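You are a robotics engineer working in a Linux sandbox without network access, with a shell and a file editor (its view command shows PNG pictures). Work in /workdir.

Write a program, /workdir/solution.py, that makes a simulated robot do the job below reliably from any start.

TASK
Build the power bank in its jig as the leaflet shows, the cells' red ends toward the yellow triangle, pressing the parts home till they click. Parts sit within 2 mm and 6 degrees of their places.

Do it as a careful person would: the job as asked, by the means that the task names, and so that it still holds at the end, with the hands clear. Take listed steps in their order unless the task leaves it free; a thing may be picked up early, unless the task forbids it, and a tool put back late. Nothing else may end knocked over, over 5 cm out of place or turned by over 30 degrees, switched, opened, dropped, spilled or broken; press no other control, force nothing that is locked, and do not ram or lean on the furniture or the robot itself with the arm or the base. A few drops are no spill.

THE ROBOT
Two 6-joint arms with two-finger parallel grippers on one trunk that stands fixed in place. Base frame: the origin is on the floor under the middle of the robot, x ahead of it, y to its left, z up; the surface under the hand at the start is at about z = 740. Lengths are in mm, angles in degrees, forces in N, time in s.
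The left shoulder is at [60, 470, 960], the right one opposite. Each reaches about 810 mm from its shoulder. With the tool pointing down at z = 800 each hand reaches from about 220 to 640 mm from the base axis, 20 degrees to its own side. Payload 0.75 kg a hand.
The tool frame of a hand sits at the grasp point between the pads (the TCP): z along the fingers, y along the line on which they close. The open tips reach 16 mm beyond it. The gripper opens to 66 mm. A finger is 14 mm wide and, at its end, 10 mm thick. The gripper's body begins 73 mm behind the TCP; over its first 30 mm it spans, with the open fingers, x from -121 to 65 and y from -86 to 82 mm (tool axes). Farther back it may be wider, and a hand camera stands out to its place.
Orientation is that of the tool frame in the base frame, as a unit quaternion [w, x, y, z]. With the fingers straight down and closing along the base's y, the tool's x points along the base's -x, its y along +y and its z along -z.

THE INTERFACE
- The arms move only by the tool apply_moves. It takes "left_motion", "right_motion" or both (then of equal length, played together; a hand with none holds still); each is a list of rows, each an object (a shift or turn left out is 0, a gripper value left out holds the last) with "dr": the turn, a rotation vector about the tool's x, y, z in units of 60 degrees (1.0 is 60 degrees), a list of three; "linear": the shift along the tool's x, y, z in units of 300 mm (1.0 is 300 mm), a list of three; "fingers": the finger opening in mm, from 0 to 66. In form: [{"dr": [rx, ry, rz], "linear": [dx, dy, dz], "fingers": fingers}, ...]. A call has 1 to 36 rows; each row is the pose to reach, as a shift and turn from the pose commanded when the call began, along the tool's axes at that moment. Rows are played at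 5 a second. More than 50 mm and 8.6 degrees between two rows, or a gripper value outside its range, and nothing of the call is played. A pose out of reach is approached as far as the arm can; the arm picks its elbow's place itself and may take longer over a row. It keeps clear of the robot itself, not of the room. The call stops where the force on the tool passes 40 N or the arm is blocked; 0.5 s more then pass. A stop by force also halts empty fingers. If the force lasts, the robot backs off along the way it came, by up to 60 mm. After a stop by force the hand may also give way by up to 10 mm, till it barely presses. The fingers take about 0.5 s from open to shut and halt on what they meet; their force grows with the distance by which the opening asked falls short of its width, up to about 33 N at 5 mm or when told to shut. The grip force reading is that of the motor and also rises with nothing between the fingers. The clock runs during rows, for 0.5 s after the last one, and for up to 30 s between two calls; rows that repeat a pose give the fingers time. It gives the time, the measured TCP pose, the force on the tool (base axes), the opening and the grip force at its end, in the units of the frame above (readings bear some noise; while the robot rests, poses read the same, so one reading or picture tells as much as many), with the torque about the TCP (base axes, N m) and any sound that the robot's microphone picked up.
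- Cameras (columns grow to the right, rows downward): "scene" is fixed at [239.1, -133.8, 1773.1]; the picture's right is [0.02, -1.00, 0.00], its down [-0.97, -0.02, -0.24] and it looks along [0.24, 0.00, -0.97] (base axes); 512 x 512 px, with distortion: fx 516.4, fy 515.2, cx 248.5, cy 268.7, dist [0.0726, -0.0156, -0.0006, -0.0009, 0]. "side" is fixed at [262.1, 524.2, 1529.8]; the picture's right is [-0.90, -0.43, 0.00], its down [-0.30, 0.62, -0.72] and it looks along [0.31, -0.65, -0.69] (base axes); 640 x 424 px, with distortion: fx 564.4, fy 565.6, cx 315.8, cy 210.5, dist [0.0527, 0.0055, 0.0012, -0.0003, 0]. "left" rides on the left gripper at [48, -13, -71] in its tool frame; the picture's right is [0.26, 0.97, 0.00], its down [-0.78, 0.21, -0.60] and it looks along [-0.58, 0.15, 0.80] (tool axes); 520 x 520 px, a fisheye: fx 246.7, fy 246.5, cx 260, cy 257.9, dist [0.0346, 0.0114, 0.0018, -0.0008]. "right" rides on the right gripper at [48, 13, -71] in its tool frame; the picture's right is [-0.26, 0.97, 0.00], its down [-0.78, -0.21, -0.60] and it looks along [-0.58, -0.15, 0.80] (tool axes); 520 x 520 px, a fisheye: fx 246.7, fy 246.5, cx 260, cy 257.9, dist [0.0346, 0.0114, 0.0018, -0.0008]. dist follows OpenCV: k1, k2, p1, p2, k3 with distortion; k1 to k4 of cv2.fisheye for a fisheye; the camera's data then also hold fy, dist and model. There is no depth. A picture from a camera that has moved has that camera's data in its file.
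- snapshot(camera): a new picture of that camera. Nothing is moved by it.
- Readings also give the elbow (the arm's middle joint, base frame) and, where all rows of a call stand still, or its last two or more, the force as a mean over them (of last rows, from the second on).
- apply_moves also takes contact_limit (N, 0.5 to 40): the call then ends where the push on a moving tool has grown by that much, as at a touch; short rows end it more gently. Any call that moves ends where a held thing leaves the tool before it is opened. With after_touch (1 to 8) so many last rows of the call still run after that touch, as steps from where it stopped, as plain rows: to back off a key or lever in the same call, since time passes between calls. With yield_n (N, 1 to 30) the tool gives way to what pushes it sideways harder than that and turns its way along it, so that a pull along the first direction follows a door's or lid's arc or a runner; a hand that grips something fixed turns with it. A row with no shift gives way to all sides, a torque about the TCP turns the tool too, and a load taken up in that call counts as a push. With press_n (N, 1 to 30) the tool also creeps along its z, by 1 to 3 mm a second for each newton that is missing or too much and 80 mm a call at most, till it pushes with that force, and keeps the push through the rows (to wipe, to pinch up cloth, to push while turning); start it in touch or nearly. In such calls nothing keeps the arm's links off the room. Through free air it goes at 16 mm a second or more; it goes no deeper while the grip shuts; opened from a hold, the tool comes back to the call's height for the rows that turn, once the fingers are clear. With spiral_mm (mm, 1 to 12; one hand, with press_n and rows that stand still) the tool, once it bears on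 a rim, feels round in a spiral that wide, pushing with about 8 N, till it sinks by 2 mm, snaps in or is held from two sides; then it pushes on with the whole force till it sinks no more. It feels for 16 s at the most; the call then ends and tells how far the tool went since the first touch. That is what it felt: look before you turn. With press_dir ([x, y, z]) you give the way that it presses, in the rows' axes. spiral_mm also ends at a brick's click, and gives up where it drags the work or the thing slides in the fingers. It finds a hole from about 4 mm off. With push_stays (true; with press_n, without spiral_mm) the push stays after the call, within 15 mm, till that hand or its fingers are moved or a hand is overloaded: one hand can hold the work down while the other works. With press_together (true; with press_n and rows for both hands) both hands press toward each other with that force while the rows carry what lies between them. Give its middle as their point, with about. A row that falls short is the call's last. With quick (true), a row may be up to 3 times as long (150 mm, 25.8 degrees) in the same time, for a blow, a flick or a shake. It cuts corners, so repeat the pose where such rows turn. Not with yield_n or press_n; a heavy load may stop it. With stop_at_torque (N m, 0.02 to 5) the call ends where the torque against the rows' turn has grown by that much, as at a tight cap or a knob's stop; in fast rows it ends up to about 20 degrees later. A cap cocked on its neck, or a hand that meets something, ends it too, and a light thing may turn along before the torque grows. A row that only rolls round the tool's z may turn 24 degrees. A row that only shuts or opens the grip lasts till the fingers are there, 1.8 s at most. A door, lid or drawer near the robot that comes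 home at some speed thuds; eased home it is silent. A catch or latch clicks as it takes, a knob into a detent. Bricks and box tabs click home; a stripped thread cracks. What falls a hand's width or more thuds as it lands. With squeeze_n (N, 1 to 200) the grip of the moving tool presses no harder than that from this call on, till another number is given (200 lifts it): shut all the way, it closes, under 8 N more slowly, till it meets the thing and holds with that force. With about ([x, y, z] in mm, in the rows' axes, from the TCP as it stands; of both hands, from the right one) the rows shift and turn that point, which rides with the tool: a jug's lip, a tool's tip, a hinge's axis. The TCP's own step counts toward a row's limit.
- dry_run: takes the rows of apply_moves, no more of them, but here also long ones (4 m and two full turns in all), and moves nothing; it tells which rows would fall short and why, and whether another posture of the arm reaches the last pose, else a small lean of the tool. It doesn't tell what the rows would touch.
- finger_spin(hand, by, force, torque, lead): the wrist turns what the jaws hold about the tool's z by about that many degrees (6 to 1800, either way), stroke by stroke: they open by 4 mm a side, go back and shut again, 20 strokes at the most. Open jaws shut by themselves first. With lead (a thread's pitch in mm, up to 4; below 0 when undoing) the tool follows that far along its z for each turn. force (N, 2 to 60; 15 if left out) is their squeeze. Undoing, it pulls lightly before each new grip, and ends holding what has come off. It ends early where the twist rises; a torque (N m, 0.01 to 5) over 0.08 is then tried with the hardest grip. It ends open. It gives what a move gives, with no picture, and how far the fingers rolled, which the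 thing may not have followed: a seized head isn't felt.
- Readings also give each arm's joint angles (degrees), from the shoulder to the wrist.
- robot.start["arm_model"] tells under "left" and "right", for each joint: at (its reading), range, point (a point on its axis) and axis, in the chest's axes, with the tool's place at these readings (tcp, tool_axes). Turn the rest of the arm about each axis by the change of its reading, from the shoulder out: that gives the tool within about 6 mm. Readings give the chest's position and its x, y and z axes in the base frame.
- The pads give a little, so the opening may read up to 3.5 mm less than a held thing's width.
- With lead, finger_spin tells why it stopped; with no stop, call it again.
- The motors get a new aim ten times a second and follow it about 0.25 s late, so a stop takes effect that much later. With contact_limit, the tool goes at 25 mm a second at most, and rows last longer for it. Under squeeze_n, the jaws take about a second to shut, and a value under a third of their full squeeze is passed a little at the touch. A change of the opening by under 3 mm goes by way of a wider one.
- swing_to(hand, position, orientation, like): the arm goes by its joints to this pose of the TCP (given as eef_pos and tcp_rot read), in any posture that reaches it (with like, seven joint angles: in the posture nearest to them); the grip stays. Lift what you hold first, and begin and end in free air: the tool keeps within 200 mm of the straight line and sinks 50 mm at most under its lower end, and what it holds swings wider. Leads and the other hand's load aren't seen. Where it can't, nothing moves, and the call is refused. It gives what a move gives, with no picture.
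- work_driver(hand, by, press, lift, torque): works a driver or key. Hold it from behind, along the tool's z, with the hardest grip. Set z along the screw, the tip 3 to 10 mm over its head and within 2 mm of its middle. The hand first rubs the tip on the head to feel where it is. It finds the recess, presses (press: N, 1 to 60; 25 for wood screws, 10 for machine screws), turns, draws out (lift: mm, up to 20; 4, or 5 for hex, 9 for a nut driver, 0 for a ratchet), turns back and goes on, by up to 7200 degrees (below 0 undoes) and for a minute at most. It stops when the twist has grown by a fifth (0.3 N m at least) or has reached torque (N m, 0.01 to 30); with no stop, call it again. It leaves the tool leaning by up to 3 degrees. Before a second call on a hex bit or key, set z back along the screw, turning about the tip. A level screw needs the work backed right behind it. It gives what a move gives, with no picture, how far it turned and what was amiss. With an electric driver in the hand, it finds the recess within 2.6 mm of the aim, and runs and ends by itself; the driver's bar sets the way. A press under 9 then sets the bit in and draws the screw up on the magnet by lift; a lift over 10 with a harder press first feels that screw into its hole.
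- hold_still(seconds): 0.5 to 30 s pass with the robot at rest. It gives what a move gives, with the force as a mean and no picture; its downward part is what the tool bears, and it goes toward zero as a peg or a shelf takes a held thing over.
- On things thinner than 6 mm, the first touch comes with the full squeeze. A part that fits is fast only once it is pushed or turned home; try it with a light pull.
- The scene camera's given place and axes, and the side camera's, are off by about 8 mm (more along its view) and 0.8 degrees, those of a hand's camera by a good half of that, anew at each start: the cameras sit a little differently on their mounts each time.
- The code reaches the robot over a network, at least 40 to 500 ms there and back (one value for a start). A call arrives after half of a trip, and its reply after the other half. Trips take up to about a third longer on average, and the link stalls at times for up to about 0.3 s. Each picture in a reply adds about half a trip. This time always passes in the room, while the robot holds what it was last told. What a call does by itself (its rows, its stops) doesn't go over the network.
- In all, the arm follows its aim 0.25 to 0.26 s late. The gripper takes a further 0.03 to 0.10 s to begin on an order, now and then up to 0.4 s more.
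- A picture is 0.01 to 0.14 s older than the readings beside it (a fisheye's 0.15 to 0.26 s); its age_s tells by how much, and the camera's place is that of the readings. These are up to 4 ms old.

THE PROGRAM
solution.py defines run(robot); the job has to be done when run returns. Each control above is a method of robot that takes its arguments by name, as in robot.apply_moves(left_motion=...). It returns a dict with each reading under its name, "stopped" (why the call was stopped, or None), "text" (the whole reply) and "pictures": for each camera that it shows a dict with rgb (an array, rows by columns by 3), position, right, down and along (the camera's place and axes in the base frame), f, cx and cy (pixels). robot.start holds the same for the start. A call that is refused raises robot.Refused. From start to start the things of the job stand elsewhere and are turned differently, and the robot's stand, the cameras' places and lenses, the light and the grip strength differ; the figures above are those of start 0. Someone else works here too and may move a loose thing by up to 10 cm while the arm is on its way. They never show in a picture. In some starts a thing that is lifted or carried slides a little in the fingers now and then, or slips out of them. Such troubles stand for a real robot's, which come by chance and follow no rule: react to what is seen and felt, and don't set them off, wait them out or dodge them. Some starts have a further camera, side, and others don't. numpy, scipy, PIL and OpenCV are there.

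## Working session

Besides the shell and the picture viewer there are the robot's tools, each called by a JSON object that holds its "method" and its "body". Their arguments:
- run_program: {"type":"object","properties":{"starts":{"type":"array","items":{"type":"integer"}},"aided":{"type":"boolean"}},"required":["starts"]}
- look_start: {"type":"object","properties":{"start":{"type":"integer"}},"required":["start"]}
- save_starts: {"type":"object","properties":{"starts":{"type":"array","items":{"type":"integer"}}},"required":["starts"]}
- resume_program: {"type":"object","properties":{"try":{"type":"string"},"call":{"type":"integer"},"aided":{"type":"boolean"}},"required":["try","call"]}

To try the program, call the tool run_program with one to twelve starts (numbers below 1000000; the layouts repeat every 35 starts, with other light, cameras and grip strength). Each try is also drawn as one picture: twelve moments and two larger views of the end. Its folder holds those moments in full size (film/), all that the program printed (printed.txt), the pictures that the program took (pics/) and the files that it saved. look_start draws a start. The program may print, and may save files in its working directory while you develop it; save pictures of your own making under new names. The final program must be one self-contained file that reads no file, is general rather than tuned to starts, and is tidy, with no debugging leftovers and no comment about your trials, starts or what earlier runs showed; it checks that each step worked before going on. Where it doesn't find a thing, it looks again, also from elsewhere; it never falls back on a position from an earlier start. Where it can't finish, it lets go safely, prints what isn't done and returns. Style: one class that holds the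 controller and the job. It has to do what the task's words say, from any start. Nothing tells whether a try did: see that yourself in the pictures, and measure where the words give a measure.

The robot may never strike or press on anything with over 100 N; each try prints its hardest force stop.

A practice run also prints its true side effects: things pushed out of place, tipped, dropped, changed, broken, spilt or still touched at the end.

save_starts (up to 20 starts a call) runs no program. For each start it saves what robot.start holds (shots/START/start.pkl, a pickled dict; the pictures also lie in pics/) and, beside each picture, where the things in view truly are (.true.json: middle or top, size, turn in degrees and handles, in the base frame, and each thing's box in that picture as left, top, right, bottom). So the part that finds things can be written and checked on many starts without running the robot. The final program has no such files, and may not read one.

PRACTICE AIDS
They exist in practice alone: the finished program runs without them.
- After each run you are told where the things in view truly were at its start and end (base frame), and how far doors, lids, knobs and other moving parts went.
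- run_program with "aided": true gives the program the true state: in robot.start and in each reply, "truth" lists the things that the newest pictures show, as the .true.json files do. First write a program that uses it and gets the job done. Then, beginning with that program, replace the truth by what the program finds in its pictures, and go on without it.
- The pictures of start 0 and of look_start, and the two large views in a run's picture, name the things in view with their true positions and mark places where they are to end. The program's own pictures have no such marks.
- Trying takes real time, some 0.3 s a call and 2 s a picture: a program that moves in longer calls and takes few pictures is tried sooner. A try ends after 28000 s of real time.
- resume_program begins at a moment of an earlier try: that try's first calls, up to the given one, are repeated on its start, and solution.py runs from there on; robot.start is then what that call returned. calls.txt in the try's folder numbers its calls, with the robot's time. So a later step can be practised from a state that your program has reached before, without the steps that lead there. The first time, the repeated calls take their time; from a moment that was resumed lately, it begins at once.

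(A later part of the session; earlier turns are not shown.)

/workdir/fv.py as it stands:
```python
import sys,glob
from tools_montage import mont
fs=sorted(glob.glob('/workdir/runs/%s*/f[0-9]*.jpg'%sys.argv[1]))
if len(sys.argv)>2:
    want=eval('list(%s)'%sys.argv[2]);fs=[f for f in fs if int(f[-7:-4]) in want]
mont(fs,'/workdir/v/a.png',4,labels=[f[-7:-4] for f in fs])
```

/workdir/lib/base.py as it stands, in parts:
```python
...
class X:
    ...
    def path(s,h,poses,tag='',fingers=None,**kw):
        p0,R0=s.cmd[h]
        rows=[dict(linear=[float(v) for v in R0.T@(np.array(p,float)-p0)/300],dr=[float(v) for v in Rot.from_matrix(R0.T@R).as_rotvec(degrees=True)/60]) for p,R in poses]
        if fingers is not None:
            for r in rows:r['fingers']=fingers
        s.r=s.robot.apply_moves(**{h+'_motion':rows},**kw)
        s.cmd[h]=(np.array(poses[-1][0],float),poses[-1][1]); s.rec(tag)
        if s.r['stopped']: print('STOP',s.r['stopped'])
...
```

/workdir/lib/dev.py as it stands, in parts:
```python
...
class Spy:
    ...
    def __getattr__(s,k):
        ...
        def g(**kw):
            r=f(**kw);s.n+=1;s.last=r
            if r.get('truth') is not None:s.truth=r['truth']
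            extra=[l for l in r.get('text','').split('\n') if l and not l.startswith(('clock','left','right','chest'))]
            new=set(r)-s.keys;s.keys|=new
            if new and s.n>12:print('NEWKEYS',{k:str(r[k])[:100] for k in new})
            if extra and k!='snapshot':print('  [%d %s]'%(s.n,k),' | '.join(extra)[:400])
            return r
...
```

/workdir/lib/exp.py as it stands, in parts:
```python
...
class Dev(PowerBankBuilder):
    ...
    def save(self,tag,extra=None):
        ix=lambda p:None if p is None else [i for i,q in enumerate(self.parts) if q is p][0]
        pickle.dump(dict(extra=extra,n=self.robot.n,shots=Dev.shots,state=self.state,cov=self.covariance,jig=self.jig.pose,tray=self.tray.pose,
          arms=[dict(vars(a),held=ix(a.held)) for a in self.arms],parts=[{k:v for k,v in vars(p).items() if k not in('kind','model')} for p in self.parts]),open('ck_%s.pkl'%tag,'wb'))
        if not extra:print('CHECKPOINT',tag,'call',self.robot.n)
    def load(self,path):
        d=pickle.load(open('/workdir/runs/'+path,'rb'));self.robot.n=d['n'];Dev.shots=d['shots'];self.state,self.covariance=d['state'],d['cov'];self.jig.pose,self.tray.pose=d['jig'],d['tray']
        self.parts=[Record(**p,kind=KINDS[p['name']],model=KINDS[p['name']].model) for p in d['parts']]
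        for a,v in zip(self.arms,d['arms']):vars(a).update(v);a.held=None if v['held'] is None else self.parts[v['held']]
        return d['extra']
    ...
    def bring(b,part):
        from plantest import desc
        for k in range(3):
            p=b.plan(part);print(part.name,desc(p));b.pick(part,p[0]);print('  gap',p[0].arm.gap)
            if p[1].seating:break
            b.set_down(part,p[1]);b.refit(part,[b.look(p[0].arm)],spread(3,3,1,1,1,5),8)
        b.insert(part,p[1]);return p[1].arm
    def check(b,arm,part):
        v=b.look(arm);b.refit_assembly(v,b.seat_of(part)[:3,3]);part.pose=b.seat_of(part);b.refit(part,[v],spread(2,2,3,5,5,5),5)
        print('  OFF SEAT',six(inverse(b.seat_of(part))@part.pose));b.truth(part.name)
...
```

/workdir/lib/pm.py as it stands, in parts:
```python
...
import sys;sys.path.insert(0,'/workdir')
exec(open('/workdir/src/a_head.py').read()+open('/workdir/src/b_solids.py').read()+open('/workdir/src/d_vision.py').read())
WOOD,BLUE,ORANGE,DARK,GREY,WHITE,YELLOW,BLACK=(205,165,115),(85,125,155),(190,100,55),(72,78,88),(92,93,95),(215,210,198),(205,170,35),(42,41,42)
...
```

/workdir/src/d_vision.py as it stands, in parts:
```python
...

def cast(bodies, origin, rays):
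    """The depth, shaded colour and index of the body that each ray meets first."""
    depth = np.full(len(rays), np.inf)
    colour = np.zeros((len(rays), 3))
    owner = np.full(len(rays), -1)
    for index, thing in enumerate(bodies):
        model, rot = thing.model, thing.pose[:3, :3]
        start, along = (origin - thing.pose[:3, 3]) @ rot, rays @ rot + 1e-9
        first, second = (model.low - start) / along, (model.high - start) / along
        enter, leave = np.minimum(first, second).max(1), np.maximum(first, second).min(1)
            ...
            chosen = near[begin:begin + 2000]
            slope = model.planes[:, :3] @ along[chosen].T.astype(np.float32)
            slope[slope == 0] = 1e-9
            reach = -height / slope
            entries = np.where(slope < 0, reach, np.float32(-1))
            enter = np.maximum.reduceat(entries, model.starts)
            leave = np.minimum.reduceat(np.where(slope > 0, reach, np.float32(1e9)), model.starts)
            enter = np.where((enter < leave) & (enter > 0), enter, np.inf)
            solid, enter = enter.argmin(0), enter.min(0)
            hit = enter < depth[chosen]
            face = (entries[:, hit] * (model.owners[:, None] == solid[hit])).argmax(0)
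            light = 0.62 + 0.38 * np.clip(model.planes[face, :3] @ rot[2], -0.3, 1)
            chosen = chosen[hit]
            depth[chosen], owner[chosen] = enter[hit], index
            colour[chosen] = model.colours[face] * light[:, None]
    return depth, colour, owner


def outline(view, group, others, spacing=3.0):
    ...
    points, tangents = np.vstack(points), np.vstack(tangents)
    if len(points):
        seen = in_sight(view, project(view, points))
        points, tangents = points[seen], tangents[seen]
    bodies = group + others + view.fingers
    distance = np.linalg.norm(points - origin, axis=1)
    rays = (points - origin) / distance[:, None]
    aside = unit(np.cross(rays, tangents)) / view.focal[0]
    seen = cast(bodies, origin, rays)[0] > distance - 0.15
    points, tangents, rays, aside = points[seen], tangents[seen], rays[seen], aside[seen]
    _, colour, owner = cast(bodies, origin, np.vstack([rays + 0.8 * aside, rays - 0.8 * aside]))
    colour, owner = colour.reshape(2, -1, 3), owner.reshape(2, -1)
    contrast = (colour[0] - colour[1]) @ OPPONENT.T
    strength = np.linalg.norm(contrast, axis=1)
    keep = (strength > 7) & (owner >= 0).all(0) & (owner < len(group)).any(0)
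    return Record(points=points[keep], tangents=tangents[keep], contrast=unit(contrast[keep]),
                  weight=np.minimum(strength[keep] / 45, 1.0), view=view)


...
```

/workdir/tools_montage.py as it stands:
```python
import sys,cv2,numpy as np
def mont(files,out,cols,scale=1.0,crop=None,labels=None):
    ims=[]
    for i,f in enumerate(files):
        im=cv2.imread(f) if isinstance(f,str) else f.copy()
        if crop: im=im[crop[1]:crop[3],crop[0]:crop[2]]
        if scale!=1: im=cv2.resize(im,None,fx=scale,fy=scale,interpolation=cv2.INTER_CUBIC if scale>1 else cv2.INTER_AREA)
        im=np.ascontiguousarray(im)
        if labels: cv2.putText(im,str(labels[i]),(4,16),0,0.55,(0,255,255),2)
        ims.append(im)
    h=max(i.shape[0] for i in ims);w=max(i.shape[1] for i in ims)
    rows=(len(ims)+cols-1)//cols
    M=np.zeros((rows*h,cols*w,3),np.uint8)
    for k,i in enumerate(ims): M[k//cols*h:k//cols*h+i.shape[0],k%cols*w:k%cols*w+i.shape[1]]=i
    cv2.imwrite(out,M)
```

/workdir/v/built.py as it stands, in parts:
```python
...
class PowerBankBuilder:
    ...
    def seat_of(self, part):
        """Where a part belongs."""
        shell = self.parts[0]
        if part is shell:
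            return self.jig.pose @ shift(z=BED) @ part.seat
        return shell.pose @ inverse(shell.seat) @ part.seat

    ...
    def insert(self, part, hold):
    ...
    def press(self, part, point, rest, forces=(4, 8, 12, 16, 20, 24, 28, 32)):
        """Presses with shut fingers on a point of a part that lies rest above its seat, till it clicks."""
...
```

{"method": "resume_program", "body": {"try": "019_start22", "call": 282, "aided": true}}

```text
start 22: the program ran to its end; ended at 1001 s after 143 calls; force stops 0; side effects: none; picture: runs/020_start22/film.png
truly, at the start (base frame, mm): lower shell middle [328.0, 93.0, 760.0], turned -90.0 degrees; upper shell middle [328.0, 13.0, 759.0], turned -90.0 degrees; lithium cell middle [557.0, -179.0, 749.0], turned -97.0 degrees; lithium cell middle [394.0, -190.0, 749.0], turned -152.0 degrees; lithium cell middle [325.0, -140.0, 754.0], turned 44.0 degrees; lithium cell middle [652.0, -110.0, 749.0], turned 98.0 degrees; charge board middle [480.0, 93.0, 755.0], turned -90.0 degrees; charge indicator middle [480.0, 35.0, 758.0], turned -90.0 degrees; power button middle [291.0, -198.0, 747.0], turned -69.0 degrees; indicator window middle [480.0, -55.0, 755.0], turned -90.0 degrees; port panel middle [441.0, 30.0, 754.0], turned 88.0 degrees; torch panel middle [547.0, 72.0, 752.0], turned 0.0 degrees; power bank parts board middle [380.0, -15.0, 751.0], turned -90.0 degrees; power bank jig middle [365.0, 200.0, 753.0], turned -90.0 degrees; replacement screen middle [305.0, -283.0, 754.0], turned -90.0 degrees; pressure plate middle [465.0, -283.0, 757.0], turned -90.0 degrees
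truly, at the end (base frame, mm): lower shell middle [365.0, 200.0, 767.0], turned -90.0 degrees; upper shell middle [328.0, 13.0, 759.0], turned -90.0 degrees; lithium cell middle [342.0, 211.0, 771.0], turned -89.0 degrees; lithium cell middle [410.0, 212.0, 771.0], turned -90.0 degrees; lithium cell middle [342.0, 189.0, 771.0], turned -89.0 degrees; lithium cell middle [410.0, 189.0, 772.0], turned -89.0 degrees; charge board middle [295.0, 200.0, 771.0], turned -90.0 degrees; charge indicator middle [295.0, 207.0, 775.0], turned -90.0 degrees; power button middle [295.0, 188.0, 777.0], turned 178.0 degrees; indicator window middle [480.0, -55.0, 755.0], turned -90.0 degrees; port panel middle [441.0, 30.0, 754.0], turned 88.0 degrees; torch panel middle [547.0, 72.0, 752.0], turned 1.0 degrees; power bank jig middle [365.0, 200.0, 753.0], turned -90.0 degrees; bed pad middle [305.0, -467.0, 755.0], turned -90.0 degrees; end stop middle [430.0, -469.0, 760.0], turned -90.0 degrees; purple phone middle [305.0, -375.0, 757.0], turned -90.0 degrees
[ 1.18  0.16  0.61  0.63 -0.11  0.32]
  TRUE charge indicator [295.0, 207.0, 776.0] -90.0 0 [771.0, 781.0]
CHECKPOINT in6 call 363
  settle True 1 [-0.07  0.12  0.39]
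  touch 0.142015733552509 [ 0.96 -1.36  1.99] [-3.3  3.3  4.9]
  push 4 [-1.59  0.8   0.11] [ 1.7 -3.8  6.3]
  [368 apply_moves] heard: snap
  push 8 [-2.43  2.26 -1.1 ] [-1.6  2.9  8.2]
  fit#96 asm [-0.09 -0.07  0.75 -0.21  0.1   0.03] 0.77 1582
  fit#97 indicator [ 1.08  0.1  -1.31 -0.45 -0.84 -0.02] 0.93 172
  OFF SEAT [ 1.1   0.13 -1.3  -0.44 -0.85 -0.04]
  TRUE charge indicator [295.0, 207.0, 775.0] -90.0 0 [770.0, 779.0]
CHECKPOINT pressed6 call 371
button right cost 0.0+0.0+0.0 w9 lean 0/0 gap 25 rise 0.0 (array([314. , -44. , 752.5]), 0)
NEWKEYS {"right joints allow a turn about the tool's z of": '[100.0, -240.0]'}
  fit#98 button [-0.44  1.43 -0.42  0.05  0.    0.37] 0.94 26
  fit#99 button [ 0.03 -0.18 -0.54  0.05 -0.06  0.01] 0.95 56
  settle True 3 [-0.63  0.28  0.07]
  fit#100 button [ 0.11 -0.07  0.19  0.09 -1.09  0.01] 0.91 22
  gap 8.0
  fit#101 button [-0.08 -0.03  0.09  0.02 -0.63  0.  ] 0.74 22
  fit#102 button [ 1.41 -0.08 -0.4  -0.01  0.01  0.39] 0.82 27
button left cost 0.0+0.0+0.0 w9 lean 1/1 gap 25 rise 0.0 SEAT
  fit#103 button [-1.1  -0.6  -0.34 -0.12 -0.74 -0.72] 0.96 36
  fit#104 button [-0.09  0.15 -0.3  -0.14  0.01 -0.05] 0.90 53
  settle True 4 [-0.94 -0.09 -0.22]
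  fit#105 button [ 0.23 -0.05  0.51 -0.05 -1.    0.01] 0.90 21
  gap 7.9
  fit#106 button [-0.   -0.    0.16 -0.03 -0.5  -0.  ] 0.71 21
  fit#107 asm [-0.07 -0.15  0.65 -0.03  0.6   0.04] 0.80 789
  fit#108 button [-0.12 -0.06  0.2   0.01 -0.55  0.01] 0.62 13
  fit#109 asm [ 0.04 -0.08  0.94 -0.34  0.26  0.1 ] 0.72 758
  settle True 2 [-0.21 -0.17 -0.1 ]
  entry 4.9 rise 0.0 [ 0.05 -0.02 -0.22]
  fit#110 asm [ 0.19 -0.05  0.61  0.01  0.46  0.21] 0.76 1011
  fit#111 button [-0.49  0.13 -0.76  0.73  0.25 -0.03] 0.34 23
  OFF SEAT [0. 0. 0. 0. 0. 0.]
  TRUE power button [295.0, 189.0, 778.0] 178.0 0 [771.0, 786.0]
CHECKPOINT in7 call 417
  settle True 1 [-0.05 -0.45  0.18]
  touch 0.04777525869968405 [-0.96  0.57 -1.82] [-1.6 -0.4  5.1]
  push 4 [-1.91  1.65 -3.71] [ 2.8 -2.5  8.3]
  [422 apply_moves] heard: snap
  push 8 [-1.63  2.28 -4.81] [-0.1  2.3  9.2]
  fit#112 asm [-0.35 -0.16  0.05  0.03 -0.12 -0.01] 0.75 1869
  fit#113 button [-0.83  0.22 -1.04  1.56  0.23 -0.02] 0.40 24
  OFF SEAT [0. 0. 0. 0. 0. 0.]
  TRUE power button [295.0, 188.0, 777.0] 178.0 0 [770.0, 784.0]
CHECKPOINT pressed7 call 425
```

```bash
cd /workdir; cat runs/020_start22/printed.txt | head -120; head -3 runs/020_start22/calls.txt;tail -2 runs/020_start22/calls.txt; ./py fv.py 020 "range(72,114)"; ls runs/020_start22/f*.jpg | wc -l
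```

```text
NEWKEYS {'right_moment': '[0.0, 0.02, 0.01]', 'clock': '678.5', 'left_moment': '[0.16, 0.33, 0.06]', 'left_finger_gap': '0.0', 'right_tcp_rot': '[0.03, -0.028, 0.999, 0.013]', 'stopped': 'None', "left joints allow a turn about the tool's z of": '[210.0, -130.0]', 'left_grasp_force': '11.3', 'left_joint angles': '[37.7, 28.9, 0.0, 97.2, -3.7, 54.9, 38.5]', 'left_tcp_rot': '[0.01, 0.012, 1.0, 0.025]', 'right_finger_gap': '34.1', 'right_grasp_force': '0.0', 'right_eef_pos': '[313.6, -527.9, 900.1]', 'chest axes': '[[1.0, 0.0, 0.0], [0.0, 1.0, 0.0], [0.0, 0.0, 1.0]]', 'left_elbow': '[216.1, 346.4, 1195.2]', 'left_eef_pos': '[411.7, 211.4, 818.0]', 'left_mean force': '[1.5, -1.88, 4.69]', 'right_force': '[-2.2, 0.4, 0.6]', 'right_mean force': '[-1.62, 0.44, 0.87]', 'left_force': '[2.1, -2.2, 5.7]', 'truth': "[{'name': 'lower shell', 'centre': [365.0, 200.0, 767.0], 'size': [48.0, 176.0, 14.0], 'yaw': -90.0,", 'right_joint angles': '[-14.7, -11.2, 0.0, 134.8, 3.0, 53.5, -19.7]', 'text': 'clock: 678.5\nleft_eef_pos: [411.7, 211.4, 818.0]\nleft_tcp_rot: [0.01, 0.012, 1.0, 0.025]\nleft_force:', 'pictures': '{}', 'chest position': '[0.0, 0.0, 959.8]', 'right_elbow': '[61.5, -467.7, 1264.4]'}
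  settle True 3 [ 0.21 -0.15  0.28]
  touch 0.023466615453468533 [-1.24  1.09  5.82] [-5.5  4.4  3.5]
  push 4 [-1.33  1.    3.73] [ 1.7 -0.5  7. ]
  push 8 [-1.24  1.95  1.01] [ 3.  -0.8 10.6]
NEWKEYS {'heard': 'snap'}
  [290 apply_moves] heard: snap
  push 12 [-1.14  2.66 -1.98] [ 1.  -0.2 12.8]
NEWKEYS {'taken': ''}
  fit#72 asm [-0.03 -0.02 -0.06 -0.19 -0.28  0.03] 0.63 1307
  fit#73 cell [-0.12  1.16 -1.29 -2.07  1.71  0.46] 0.80 119
  OFF SEAT [-0.15  1.13 -1.31 -2.08  1.7   0.43]
  TRUE lithium cell [342.0, 211.0, 771.0] -89.0 36 [758.0, 784.0]
  TRUE lithium cell [410.0, 212.0, 771.0] -90.0 35 [758.0, 783.0]
  TRUE lithium cell [342.0, 189.0, 771.0] -89.0 1 [762.0, 780.0]
  TRUE lithium cell [410.0, 188.0, 778.0] -88.0 6 [766.0, 790.0]
  settle True 2 [ 0.03 -0.15  0.26]
  touch 0.025940594769585684 [-0.14 -0.06  7.49] [-8.8  7.2  3.2]
  push 4 [-0.3   1.71  5.71] [ 4.6 -3.2  4.4]
  push 8 [-1.11  2.3   3.69] [-2.9  4.9  9.7]
  [300 apply_moves] heard: snap
  push 12 [-1.33  3.51 -0.22] [ 6.2 -2.5 10.5]
  fit#74 asm [-0.13 -0.04  0.2  -0.19 -0.    0.06] 0.78 1522
  fit#75 cell [-0.55  0.04  1.07 -0.31  3.17  1.  ] 0.81 156
  OFF SEAT [-0.55  0.06  1.07 -0.34  3.19  0.94]
  TRUE lithium cell [342.0, 211.0, 771.0] -89.0 36 [758.0, 784.0]
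  TRUE lithium cell [410.0, 212.0, 771.0] -90.0 35 [758.0, 784.0]
  TRUE lithium cell [342.0, 189.0, 771.0] -89.0 1 [762.0, 780.0]
  TRUE lithium cell [410.0, 189.0, 772.0] -89.0 7 [762.0, 782.0]
CHECKPOINT cells call 303
charge board left cost 0.0+0.0+1.5 w4.4 lean 0/1 gap 20.4 rise 3.7 SEAT
  fit#76 charge board [-1.16  0.24  0.94  0.81  0.65  0.01] 0.69 263
  fit#77 charge board [ 0.15 -0.1   0.22 -0.04  0.96  0.35] 0.62 515
  settle True 5 [-0.38 -0.34 -0.4 ]
  fit#78 charge board [-0.07 -0.07  0.33  0.04 -0.76  0.29] 0.21 167
  gap 4.5
  fit#79 charge board [-0.38 -0.22  0.49 -0.   -0.78 -0.29] 0.21 168
  fit#80 asm [-0.45 -0.06  0.05 -0.25  0.24 -0.04] 0.81 564
NEWKEYS {'stopped in row 3 (left hand)': 'the held thing left the tool; the commanded pose is now the measured one'}
  [318 apply_moves] stopped in row 3 (left hand): the held thing left the tool; the commanded pose is now the measured one
  fit#81 charge board [-0.17 -0.1  -0.03 -0.1  -0.12  0.18] 0.26 161
  fit#82 asm [-0.   -0.06  0.18 -0.3   0.44  0.13] 0.79 551
  settle False 6 [-0.09 -0.3   0.89]
  entry 7.2 rise 3.7 [0.36 1.24 3.92]
  fit#83 asm [ 0.01  0.02  0.61 -0.39  0.45  0.08] 0.85 560
  fit#84 charge board [-0.35  0.15  1.29  1.   -0.03 -0.27] 0.71 209
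  OFF SEAT [-0.37  0.15  1.29  1.   -0.02 -0.26]
  TRUE charge board [295.0, 200.0, 772.0] -90.0 0 [769.0, 774.0]
CHECKPOINT in5 call 329
  settle True 1 [ 0.19 -0.74 -0.05]
  touch 2.0149341399546787 [-0.97  0.33  1.15] [-0.4 -0.6  5.5]
  push 4 [-1.03  0.55  0.45] [ 2.  -0.3  7.1]
  [334 apply_moves] heard: snap
  push 8 [-1.27  0.68 -0.35] [ 2.4 -1.2 10.9]
  fit#85 asm [-0.43  0.36  0.26 -0.45 -0.06 -0.06] 0.80 1536
  fit#86 charge board [-0.02  0.03  0.49 -0.76  1.5  -0.28] 0.67 225
  OFF SEAT [-0.02  0.03  0.49 -0.77  1.5  -0.28]
  TRUE charge board [295.0, 200.0, 771.0] -90.0 0 [768.0, 773.0]
CHECKPOINT pressed5 call 337
indicator left cost 0.0+1.8+3.7 w20 lean 16/15 gap 36 rise 1.0 SEAT
  fit#87 indicator [-0.41  0.56 -0.02 -0.05  0.14  0.24] 0.92 196
  fit#88 indicator [ 0.04  0.12 -0.17  0.06 -0.27  0.1 ] 0.86 403
  settle True 5 [-0.41 -0.15 -0.72]
  fit#89 indicator [ 0.16 -0.04 -0.33  0.07 -1.82  0.4 ] 0.76 241
  gap 19.3
  fit#90 indicator [-0.07  0.04  0.25  0.22  1.3  -0.14] 0.86 238
  fit#91 asm [-0.15  0.08 -0.21 -0.12  0.01 -0.03] 0.77 1123
  fit#92 indicator [ 0.07 -0.01 -0.03  0.14  0.72 -0.01] 0.85 237
  fit#93 asm [-0.25 -0.02 -0.3  -0.1  -0.06 -0.02] 0.73 1063
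  settle False 6 [ 0.35 -0.05  0.79]
  entry 1.8 rise 1.0 [ 0.42 -0.24  1.42]
  fit#94 asm [ 0.09 -0.02  0.16 -0.1   0.04 -0.  ] 0.75 1297
  fit#95 indicator [ 1.19  0.16  0.6   0.63 -0.11  0.32] 0.92 206
  OFF SEAT [ 1.18  0.16  0.61  0.63 -0.11  0.32]
  TRUE charge indicator [295.0, 207.0, 776.0] -90.0 0 [771.0, 781.0]
CHECKPOINT in6 call 363
  settle True 1 [-0.07  0.12  0.39]
  touch 0.142015733552509 [ 0.96 -1.36  1.99] [-3.3  3.3  4.9]
  push 4 [-1.59  0.8   0.11] [ 1.7 -3.8  6.3]
  [368 apply_moves] heard: snap
  push 8 [-2.43  2.26 -1.1 ] [-1.6  2.9  8.2]
  fit#96 asm [-0.09 -0.07  0.75 -0.21  0.1   0.03] 0.77 1582
  fit#97 indicator [ 1.08  0.1  -1.31 -0.45 -0.84 -0.02] 0.93 172
  OFF SEAT [ 1.1   0.13 -1.3  -0.44 -0.85 -0.04]
  TRUE charge indicator [295.0, 207.0, 775.0] -90.0 0 [770.0, 779.0]
CHECKPOINT pressed6 call 371
button right cost 0.0+0.0+0.0 w9 lean 0/0 gap 25 rise 0.0 (array([314. , -44. , 752.5]), 0)
NEWKEYS {"right joints allow a turn about the tool's z of": '[100.0, -240.0]'}
  fit#98 button [-0.44  1.43 -0.42  0.05  0.    0.37] 0.94 26
  fit#99 button [ 0.03 -0.18 -0.54  0.05 -0.06  0.01] 0.95 56
  settle True 3 [-0.63  0.28  0.07]
  fit#100 button [ 0.11 -0.07  0.19  0.09 -1.09  0.01] 0.91 22
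  gap 8.0
  fit#101 button [-0.08 -0.03  0.09  0.02 -0.63  0.  ] 0.74 22
  fit#102 button [ 1.41 -0.08 -0.4  -0.01  0.01  0.39] 0.82 27
button left cost 0.0+0.0+0.0 w9 lean 1/1 gap 25 rise 0.0 SEAT
  fit#103 button [-1.1  -0.6  -0.34 -0.12 -0.74 -0.72] 0.96 36
  fit#104 button [-0.09  0.15 -0.3  -0.14  0.01 -0.05] 0.90 53
  settle True 4 [-0.94 -0.09 -0.22]
  fit#105 button [ 0.23 -0.05  0.51 -0.05 -1.    0.01] 0.90 21
  gap 7.9
  fit#106 button [-0.   -0.    0.16 -0.03 -0.5  -0.  ] 0.71 21
  fit#107 asm [-0.07 -0.15  0.65 -0.03  0.6   0.04] 0.80 789
  fit#108 button [-0.12 -0.06  0.2   0.01 -0.55  0.01] 0.62 13
  fit#109 asm [ 0.04 -0.08  0.94 -0.34  0.26  0.1 ] 0.72 758
  settle True 2 [-0.21 -0.17 -0.1 ]
  entry 4.9 rise 0.0 [ 0.05 -0.02 -0.22]
  fit#110 asm [ 0.19 -0.05  0.61  0.01  0.46  0.21] 0.76 1011
  fit#111 button [-0.49  0.13 -0.76  0.73  0.25 -0.03] 0.34 23
  OFF SEAT [0. 0. 0. 0. 0. 0.]
  TRUE power button [295.0, 189.0, 778.0] 178.0 0 [771.0, 786.0]
CHECKPOINT in7 call 417
  settle True 1 [-0.05 -0.45  0.18]
  touch 0.04777525869968405 [-0.96  0.57 -1.82] [-1.6 -0.4  5.1]
  push 4 [-1.91  1.65 -3.71] [ 2.8 -2.5  8.3]
  [422 apply_moves] heard: snap
  push 8 [-1.63  2.28 -4.81] [-0.1  2.3  9.2]
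  fit#112 asm [-0.35 -0.16  0.05  0.03 -0.12 -0.01] 0.75 1869
  fit#113 button [-0.83  0.22 -1.04  1.56  0.23 -0.02] 0.40 24
  OFF SEAT [0. 0. 0. 0. 0. 0.]
1 0.8 s swing_to
2 1.8 s swing_to
3 6.0 s apply_moves
424 1000.8 s apply_moves
425 1000.9 s snapshot
42
```

```bash
cd /workdir; ./py fv.py 020 "[76,77,78,79,81,84,86,88,89,92,95,97,99,105,111,113]"
```

```text
(no output)
```

View /workdir/v/a.png

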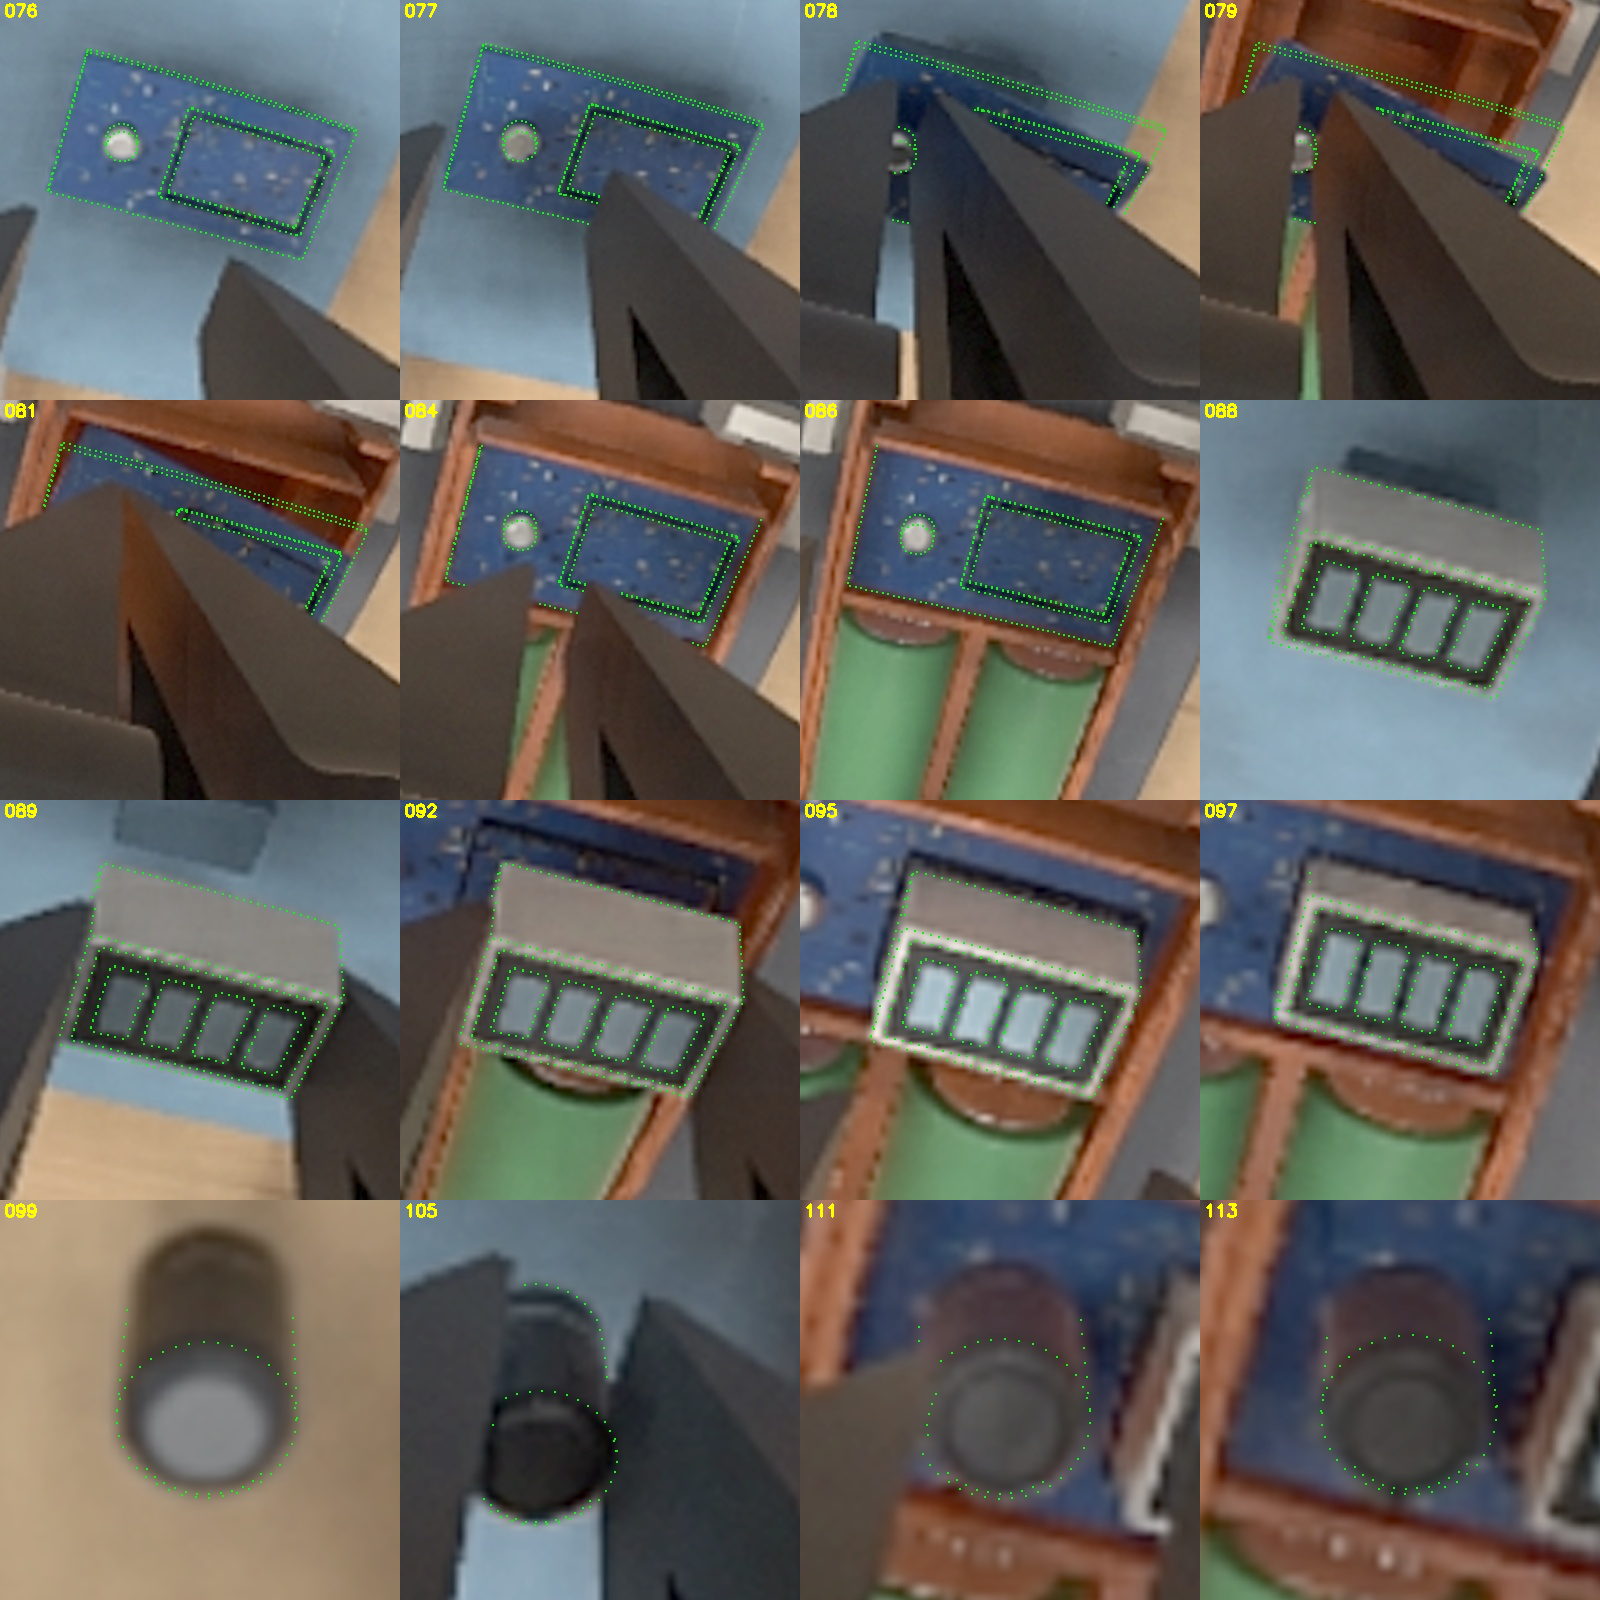

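```bash
cd /workdir
python3 - <<'E'
p='/workdir/src/d_vision.py';s=open(p).read()
s=s.replace('''def cast(bodies, origin, rays):
    """The depth, shaded colour and index of the body that each ray meets first."""''','''def cast(bodies, origin, rays, favoured=0):
    """The depth, shaded colour and index of the body that each ray meets first.

    So many of the first bodies are seen even where they have sunk a little into the others.
    """''')
s=s.replace("solid, enter = enter.argmin(0), enter.min(0)\n","solid, enter = enter.argmin(0), enter.min(0) + 1.5 * (index >= favoured > 0)\n")
s=s.replace("cast(bodies, origin, rays)[0] > distance","cast(bodies, origin, rays, len(group))[0] > distance")
s=s.replace("rays - 0.8 * aside]))","rays - 0.8 * aside]), len(group))")
open(p,'w').write(s)
p='/workdir/lib/dev.py';s=open(p).read()
s=s.replace("if new and s.n>12:print('NEWKEYS',{k:str(r[k])[:100] for k in new})","")
open(p,'w').write(s)
E
cat > solution.py <<'E'
import sys; sys.path.insert(0,'/workdir')
from lib.exp import *
TOP={'cell':(0,0,9),'charge board':(0,5,-.6),'indicator':(0,0,4.8),'button':(0,0,7.5),'torch panel':(0,0,9.3),'port panel':(0,0,9.3),'upper shell':(0,0,5.4),'window':(0,0,1.5)}
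def run(robot):
    robot=Spy(robot);b=Dev(robot);b.load('020_start22/ck_pressed7.pkl')
    for i in (8,9,10,11):
        p=b.parts[i];arm=b.bring(p);b.check(arm,p);b.save('in%d'%i)
        rest=np.clip((p.pose-b.seat_of(p))[2,3],0,8)
        arm=b.press(p,TOP[p.name],rest);b.check(arm,p);p.done=True;p.pose=b.seat_of(p);b.save('pressed%d'%i)
E
```

```text
(no output)
```

{"method": "resume_program", "body": {"try": "020_start22", "call": 425, "aided": true}}

```text
start 22: the program ran to its end; ended at 1730 s after 266 calls; force stops 1, the hardest at 40 N; side effects: none; picture: runs/021_start22/film.png
truly, at the start (base frame, mm): lower shell middle [328.0, 93.0, 760.0], turned -90.0 degrees; upper shell middle [328.0, 13.0, 759.0], turned -90.0 degrees; lithium cell middle [557.0, -179.0, 749.0], turned -97.0 degrees; lithium cell middle [394.0, -190.0, 749.0], turned -152.0 degrees; lithium cell middle [325.0, -140.0, 754.0], turned 44.0 degrees; lithium cell middle [652.0, -110.0, 749.0], turned 98.0 degrees; charge board middle [480.0, 93.0, 755.0], turned -90.0 degrees; charge indicator middle [480.0, 35.0, 758.0], turned -90.0 degrees; power button middle [291.0, -198.0, 747.0], turned -69.0 degrees; indicator window middle [480.0, -55.0, 755.0], turned -90.0 degrees; port panel middle [441.0, 30.0, 754.0], turned 88.0 degrees; torch panel middle [547.0, 72.0, 752.0], turned 0.0 degrees; power bank parts board middle [380.0, -15.0, 751.0], turned -90.0 degrees; power bank jig middle [365.0, 200.0, 753.0], turned -90.0 degrees; replacement screen middle [305.0, -283.0, 754.0], turned -90.0 degrees; pressure plate middle [465.0, -283.0, 757.0], turned -90.0 degrees
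truly, at the end (base frame, mm): lower shell middle [365.0, 200.0, 767.0], turned -90.0 degrees; upper shell middle [328.0, 13.0, 759.0], turned -90.0 degrees; lithium cell middle [342.0, 211.0, 771.0], turned -90.0 degrees; lithium cell middle [411.0, 211.0, 771.0], turned -90.0 degrees; lithium cell middle [342.0, 189.0, 771.0], turned -89.0 degrees; lithium cell middle [411.0, 189.0, 772.0], turned -89.0 degrees; charge board middle [479.0, 92.0, 755.0], turned -95.0 degrees; charge indicator middle [299.0, 205.0, 770.0], turned -91.0 degrees; power button middle [292.0, 188.0, 772.0], turned 165.0 degrees; indicator window middle [314.0, -33.0, 747.0], turned -90.0 degrees; port panel middle [441.0, 30.0, 754.0], turned 88.0 degrees; torch panel middle [317.0, -59.0, 748.0], turned 0.0 degrees; power bank jig middle [365.0, 200.0, 753.0], turned -90.0 degrees; bed pad middle [305.0, -467.0, 755.0], turned -90.0 degrees; end stop middle [430.0, -469.0, 760.0], turned -90.0 degrees; purple phone middle [305.0, -375.0, 757.0], turned -90.0 degrees
 so far: 1, the hardest at 40 N
  [666 apply_moves] stops so far: 1, the hardest at 40 N
  settle False 6 [-0.11  0.18 25.16]
  [667 apply_moves] stops so far: 1, the hardest at 40 N
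  [668 apply_moves] stops so far: 1, the hardest at 40 N
  entry 3.3 rise 1.0 [-1.22  1.32 22.93]
  [669 apply_moves] stops so far: 1, the hardest at 40 N
  [670 apply_moves] stops so far: 1, the hardest at 40 N
  fit#164 asm [-0.19  1.91  0.53 -1.36  0.27  0.07] 0.72 914
  fit#165 window [-2.58  1.4   1.57 -1.67 -0.79 -0.68] 0.70 67
  OFF SEAT [-2.63  1.34  1.55 -1.65 -0.78 -0.74]
  TRUE indicator window [314.0, -33.0, 747.0] -90.0 0 [745.0, 748.0]
CHECKPOINT in11 call 671
  [672 apply_moves] stops so far: 1, the hardest at 40 N
  [673 apply_moves] stops so far: 1, the hardest at 40 N
  [674 apply_moves] stops so far: 1, the hardest at 40 N
  [675 apply_moves] stops so far: 1, the hardest at 40 N
  [676 apply_moves] stops so far: 1, the hardest at 40 N
  [677 apply_moves] stops so far: 1, the hardest at 40 N
  [678 apply_moves] stops so far: 1, the hardest at 40 N
  settle False 6 [ 0.39 -2.53 25.62]
  [679 apply_moves] stops so far: 1, the hardest at 40 N
  [680 apply_moves] stops so far: 1, the hardest at 40 N
  touch 0.035258410865570945 [ 0.78 -1.01 26.73] [-7.2  6.1  3.7]
  [681 apply_moves] stops so far: 1, the hardest at 40 N
  push 4 [-5.58  6.38 35.67] [ 1.3 -0.2 -9.7]
  [682 apply_moves] stops so far: 1, the hardest at 40 N
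  push 8 [-5.47  6.91 44.35] [ 2.1 -3.6 -7.7]
  [683 apply_moves] stops so far: 1, the hardest at 40 N
  push 12 [-7.51  9.44 49.12] [ 0.7 -0.1 -8.5]
  [684 apply_moves] stops so far: 1, the hardest at 40 N
  push 16 [-8.68 10.55 51.83] [ 1.9 -2.2 -7.3]
  [685 apply_moves] stops so far: 1, the hardest at 40 N
  push 20 [-9.91 13.42 52.51] [ 1.6 -0.3 -8.4]
  [686 apply_moves] stops so far: 1, the hardest at 40 N
  push 24 [-9.89 13.11 52.9 ] [ 2.6 -3.5 -6.2]
  [687 apply_moves] stops so far: 1, the hardest at 40 N
  push 28 [-10.38  13.85  53.31] [ 2.2 -1.3 -2.3]
  [688 apply_moves] stops so far: 1, the hardest at 40 N
  push 32 [-11.2   14.67  52.71] [ 1.5 -3.1 -1.1]
  [689 apply_moves] stops so far: 1, the hardest at 40 N
  [690 apply_moves] stops so far: 1, the hardest at 40 N
  fit#166 asm [ 0.21  0.59 -0.   -0.21  0.03 -0.01] 0.65 786
  fit#167 window [-2.53  1.76 -0.19 -0.49 -0.38  0.1 ] 0.67 79
  OFF SEAT [-2.53  1.75 -0.2  -0.49 -0.39  0.07]
  TRUE indicator window [314.0, -33.0, 747.0] -90.0 0 [745.0, 748.0]
CHECKPOINT pressed11 call 691
```

```bash
cd /workdir; grep -v "stops so far: 1, the hardest at 40 N$" runs/021_start22/printed.txt | head -150; ./py fv.py 021 "range(114,146)"
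```

```text
torch panel left cost 0.0+4.0+4.0 w6 lean 24/24 gap 22 rise 0.0 (array([314. , -44. , 754.3]), 90)
  fit#114 torch panel [ 0.64  0.13 -0.91 -4.08 -0.12  1.66] 0.74 112
  fit#115 torch panel [ 0.04  0.06 -0.4   0.09  0.32  0.11] 0.69 205
  settle True 3 [0.73 0.   0.56]
  fit#116 torch panel [ 0.26 -0.01  0.18  0.15 -1.63 -0.35] 0.62 63
  gap 5.1
  fit#117 torch panel [ 0.07  0.07  0.07  0.03 -1.91 -0.21] 0.76 60
  fit#118 torch panel [ 1.34  2.65 -0.14 -0.13  0.02 -0.48] 0.51 66
torch panel left cost 0.0+0.0+1.7 w6 lean 2/2 gap 22 rise 4.0 SEAT
  fit#119 torch panel [ 1.42  0.65 -0.24  0.75  1.01  2.33] 0.55 105
  fit#120 torch panel [ 0.04 -0.19 -0.13  0.15 -0.   -0.32] 0.46 171
  settle False 12 [ 3.65 -5.07 31.67]
  fit#121 torch panel [-0.09 -0.11  0.09  0.41 -0.13  0.21] 0.07 81
  gap 0.0
  fit#122 torch panel [ 0.19 -0.08  0.14  0.11  0.39 -0.21] 0.12 80
  fit#123 asm [ 2.07  0.05  0.18 -0.12  0.27  0.1 ] 0.67 1635
  fit#124 torch panel [ 0.01  0.01 -0.03 -0.01  0.06  0.11] 0.08 79
  fit#125 asm [ 0.39 -0.26  0.31  0.05 -0.09  0.02] 0.73 1590
  settle False 6 [ 2.84 -2.23 28.97]
  entry 13.0 rise 4.0 [ 4.7  -2.42 32.9 ]
  fit#126 asm [ 0.38 -0.19  1.02 -0.2  -0.2   0.01] 0.71 1530
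  fit#127 torch panel [ 0.56 -0.59 -0.59  0.1   3.43 -1.  ] 0.36 51
  OFF SEAT [0. 0. 0. 0. 0. 0.]
  TRUE torch panel [316.0, -45.0, 754.0] 0.0 0 [745.0, 764.0]
CHECKPOINT in8 call 482
  settle False 7 [ 4.26 -3.   28.76]
  touch 0.03800352192747821 [ 7.5  -4.22 31.5 ] [ 2.4 -0.9  5.2]
  push 4 [-3.99  3.51 34.59] [-0.7  0.4 -8.9]
  push 8 [-4.27  4.06 35.46] [ 8.9 -5.5 -6.6]
  push 12 [-5.33  4.   35.96] [10.4 -7.  -1.6]
  push 16 [-6.48  4.64 34.95] [ 9.5 -6.5 -0.1]
  push 20 [-7.93  5.76 33.17] [ 7.2 -4.9  1.3]
  push 24 [-8.74  6.68 31.97] [-2.8  1.5  1.6]
  push 28 [-10.75   8.47  28.75] [ 2.8 -1.4  4.7]
  push 32 [-13.36   9.98  20.59] [-1.5  0.5  4.3]
  fit#128 asm [ 0.45 -0.17  0.88 -0.15 -0.53  0.02] 0.64 1519
  fit#129 torch panel [ 0.34 -0.58 -0.85 -0.72  5.29  0.02] 0.18 93
  OFF SEAT [0. 0. 0. 0. 0. 0.]
  TRUE torch panel [316.0, -45.0, 754.0] 0.0 0 [745.0, 764.0]
CHECKPOINT pressed8 call 503
port panel left cost 3.0+0.0+0.1 w38.7 lean 0/2 gap 54.7 rise 0.0 SEAT
  fit#130 port panel [-0.42  0.97 -0.13 -0.27  0.1  -0.54] 0.76 113
  fit#131 port panel [-0.08  0.13  0.   -0.09  0.25  0.16] 0.76 243
  settle False 11 [ 0.83 -1.1  31.84]
  fit#132 port panel [-0.38 -0.   -0.19 -0.05 -1.06  0.21] 0.09 151
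  gap 0.1
  fit#133 port panel [-0.31 -0.04 -0.11 -0.    0.24  0.63] 0.42 144
  fit#134 asm [-0.31  0.3   1.14 -0.48  0.07  0.13] 0.49 595
  fit#135 port panel [ 0.09  0.12 -0.24 -0.5   1.18  0.54] 0.20 157
  fit#136 asm [-0.35 -0.1   0.75 -0.14  0.07  0.04] 0.49 492
  settle False 6 [-1.22  0.63 24.9 ]
  entry 12.9 rise 0.0 [-0.49  1.37 24.57]
  fit#137 asm [-0.94  1.56 -4.71  0.19 -0.26 -0.57] 0.66 1314
  fit#138 port panel [ 2.38  1.66  1.74 -0.25  1.03  0.16] 0.33 98
  OFF SEAT [0. 0. 0. 0. 0. 0.]
  TRUE port panel [441.0, 30.0, 754.0] 88.0 0 [745.0, 764.0]
CHECKPOINT in9 call 540
  settle False 7 [ 1.33 -2.76 26.44]
  touch 0.040879739625738584 [ 1.89 -1.14 25.53] [-4.5  6.1  4.1]
  push 4 [-4.55  5.37 36.3 ] [-1.1 -0.2 -9.3]
  push 8 [-5.46  6.65 45.07] [ 0.4 -0.8 -8.7]
  push 12 [-6.62  8.9  50.93] [-0.9  0.4 -7.9]
  push 16 [-7.31  9.7  54.32] [ 3.  -4.9 -7.7]
  push 20 [-9.41 12.24 55.41] [ 4.7 -5.5 -5.5]
  push 24 [-10.84  14.33  55.92] [-2.3  1.1 -6.5]
  push 28 [-10.82  14.77  55.8 ] [ 1.4 -1.1 -3.6]
  push 32 [-11.66  15.    55.51] [ 5.4 -4.9  0.2]
  fit#139 asm [-0.32 -0.11 -0.71  0.43 -0.35 -0.12] 0.70 1598
  fit#140 port panel [ 1.91  1.12  2.52  1.08  0.77 -1.27] 0.24 122
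  OFF SEAT [0. 0. 0. 0. 0. 0.]
  TRUE port panel [441.0, 30.0, 754.0] 88.0 0 [745.0, 764.0]
CHECKPOINT pressed9 call 561
upper shell left cost 0.0+0.0+0.0 w47.8 lean 0/2 gap 63.8 rise 0.0 SEAT
  fit#141 upper shell [-0.51  1.03 -0.39  0.29  0.14 -0.03] 0.97 319
  fit#142 upper shell [ 0.   -0.04  0.06  0.05  0.02 -0.03] 0.97 676
  settle False 9 [ 4.28 -6.67 32.1 ]
  fit#143 upper shell [-0.69 -0.47  1.95  1.47 -1.09  0.34] 0.23 275
  gap 0.5
  fit#144 upper shell [-0.25  0.07 -0.25 -0.25 -0.35 -0.05] 0.07 274
  fit#145 asm [ 1.19  0.23  0.15  0.01  0.02 -0.03] 0.59 295
  fit#146 upper shell [ 1.19  0.12  0.29 -0.34 -0.9   0.04] 0.12 274
  fit#147 asm [-0.1  -0.17  0.21  0.15  0.01 -0.  ] 0.63 281
  settle False 6 [ 1.5  -1.52 26.36]
  entry 14.7 rise 0.0 [ 0.1   0.64 24.61]
  fit#148 asm [ 0.17 -0.03  0.72  0.27  0.23  0.02] 0.73 362
  fit#149 upper shell [ 2.4  -0.25 -9.75 -3.14 -1.49 -0.04] 0.81 409
  OFF SEAT [ 2.58 -0.03 -9.71 -3.13 -1.52 -0.13]
  TRUE upper shell [328.0, 13.0, 759.0] -90.0 0 [753.0, 764.0]
CHECKPOINT in10 call 593
  settle False 7 [ 3.88 -2.93 27.73]
  touch 0.020989851179876184 [ 4.89 -3.84 26.63] [-5.6  6.   2.8]
  push 4 [-3.81  3.55 33.  ] [ 0.3  0.  -8.2]
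  push 8 [-4.76  4.82 37.3 ] [ 4.7 -4.7 -7.5]
  push 12 [-6.69  6.55 39.36] [ 2.1 -2.3 -6.4]
  push 16 [-7.26  6.83 39.78] [ 3.6 -4.2 -6. ]
  push 20 [-7.62  8.21 40.06] [ 3.4 -2.  -3.2]
  push 24 [-7.91  8.41 39.96] [ 5.4 -4.9 -0.5]
  push 28 [-11.02  10.99  37.28] [ 4.7 -4.8  2.2]
  push 32 [-12.23  11.97  35.96] [ 2.7 -0.6  4. ]
  fit#150 asm [-0.91 -0.04 -1.03  0.18 -0.52  0.  ] 0.66 1410
  fit#151 upper shell [-4.77 -0.37 -9.08 -4.26 -0.68 -0.1 ] 0.69 511
  OFF SEAT [-4.68 -0.26 -9.13 -4.26 -0.73 -0.16]
  TRUE upper shell [328.0, 13.0, 759.0] -90.0 0 [753.0, 764.0]
CHECKPOINT pressed10 call 614
window right cost 0.0+0.0+0.0 w17 lean 0/0 gap 33 rise 0.0 (array([308. , -34. , 746.5]), 0)
  fit#152 window [-0.5   1.45 -0.72  0.22 -0.59 -0.68] 0.94 80
  fit#153 window [ 0.07  0.42 -0.66  0.04  0.03  0.49] 0.92 163
  settle True 3 [-0.33  0.29  0.37]
  fit#154 window [-0.46 -0.12 -0.13 -0.06  0.52  0.31] 0.79 54
  gap 16.3
  fit#155 window [-0.04 -0.02 -0.06 -0.07  0.37  0.13] 0.31 42
  fit#156 window [ 0.26 -1.18  0.79  0.37 -0.02 -0.66] 0.80 84
window left cost 0.0+0.0+0.4 w17 lean 0/1 gap 33 rise 1.0 SEAT
  fit#157 window [-0.49  0.67  0.23 -0.48 -0.27  0.1 ] 0.88 74
  fit#158 window [ 0.03 -0.11  0.06 -0.29 -0.08 -0.35] 0.84 158
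  settle False 12 [ 3.03 -5.56 34.06]
  fit#159 window [-0.86  0.03 -0.17 -0.08 -2.    0.04] 0.15 80
  gap 0.3
  fit#160 window [-0.    0.05 -0.1  -0.14  0.03  0.15] 0.21 70
  fit#161 asm [0.1  0.08 0.31 0.5  0.28 0.02] 0.57 904
  fit#162 window [ 0.32  0.05  0.16 -0.16  1.36  0.03] 0.21 65
  fit#163 asm [-0.04  0.08  0.24  0.33  0.28  0.09] 0.56 890
  settle False 6 [-0.11  0.18 25.16]
  entry 3.3 rise 1.0 [-1.22  1.32 22.93]
  fit#164 asm [-0.19  1.91  0.53 -1.36  0.27  0.07] 0.72 914
  fit#165 window [-2.58  1.4   1.57 -1.67 -0.79 -0.68] 0.70 67
  OFF SEAT [-2.63  1.34  1.55 -1.65 -0.78 -0.74]
  TRUE indicator window [314.0, -33.0, 747.0] -90.0 0 [745.0, 748.0]
CHECKPOINT in11 call 671
  settle False 6 [ 0.39 -2.53 25.62]
  touch 0.035258410865570945 [ 0.78 -1.01 26.73] [-7.2  6.1  3.7]
  push 4 [-5.58  6.38 35.67] [ 1.3 -0.2 -9.7]
  push 8 [-5.47  6.91 44.35] [ 2.1 -3.6 -7.7]
  push 12 [-7.51  9.44 49.12] [ 0.7 -0.1 -8.5]
  push 16 [-8.68 10.55 51.83] [ 1.9 -2.2 -7.3]
  push 20 [-9.91 13.42 52.51] [ 1.6 -0.3 -8.4]
  push 24 [-9.89 13.11 52.9 ] [ 2.6 -3.5 -6.2]
  push 28 [-10.38  13.85  53.31] [ 2.2 -1.3 -2.3]
  push 32 [-11.2   14.67  52.71] [ 1.5 -3.1 -1.1]
  fit#166 asm [ 0.21  0.59 -0.   -0.21  0.03 -0.01] 0.65 786
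  fit#167 window [-2.53  1.76 -0.19 -0.49 -0.38  0.1 ] 0.67 79
  OFF SEAT [-2.53  1.75 -0.2  -0.49 -0.39  0.07]
  TRUE indicator window [314.0, -33.0, 747.0] -90.0 0 [745.0, 748.0]
CHECKPOINT pressed11 call 691
```

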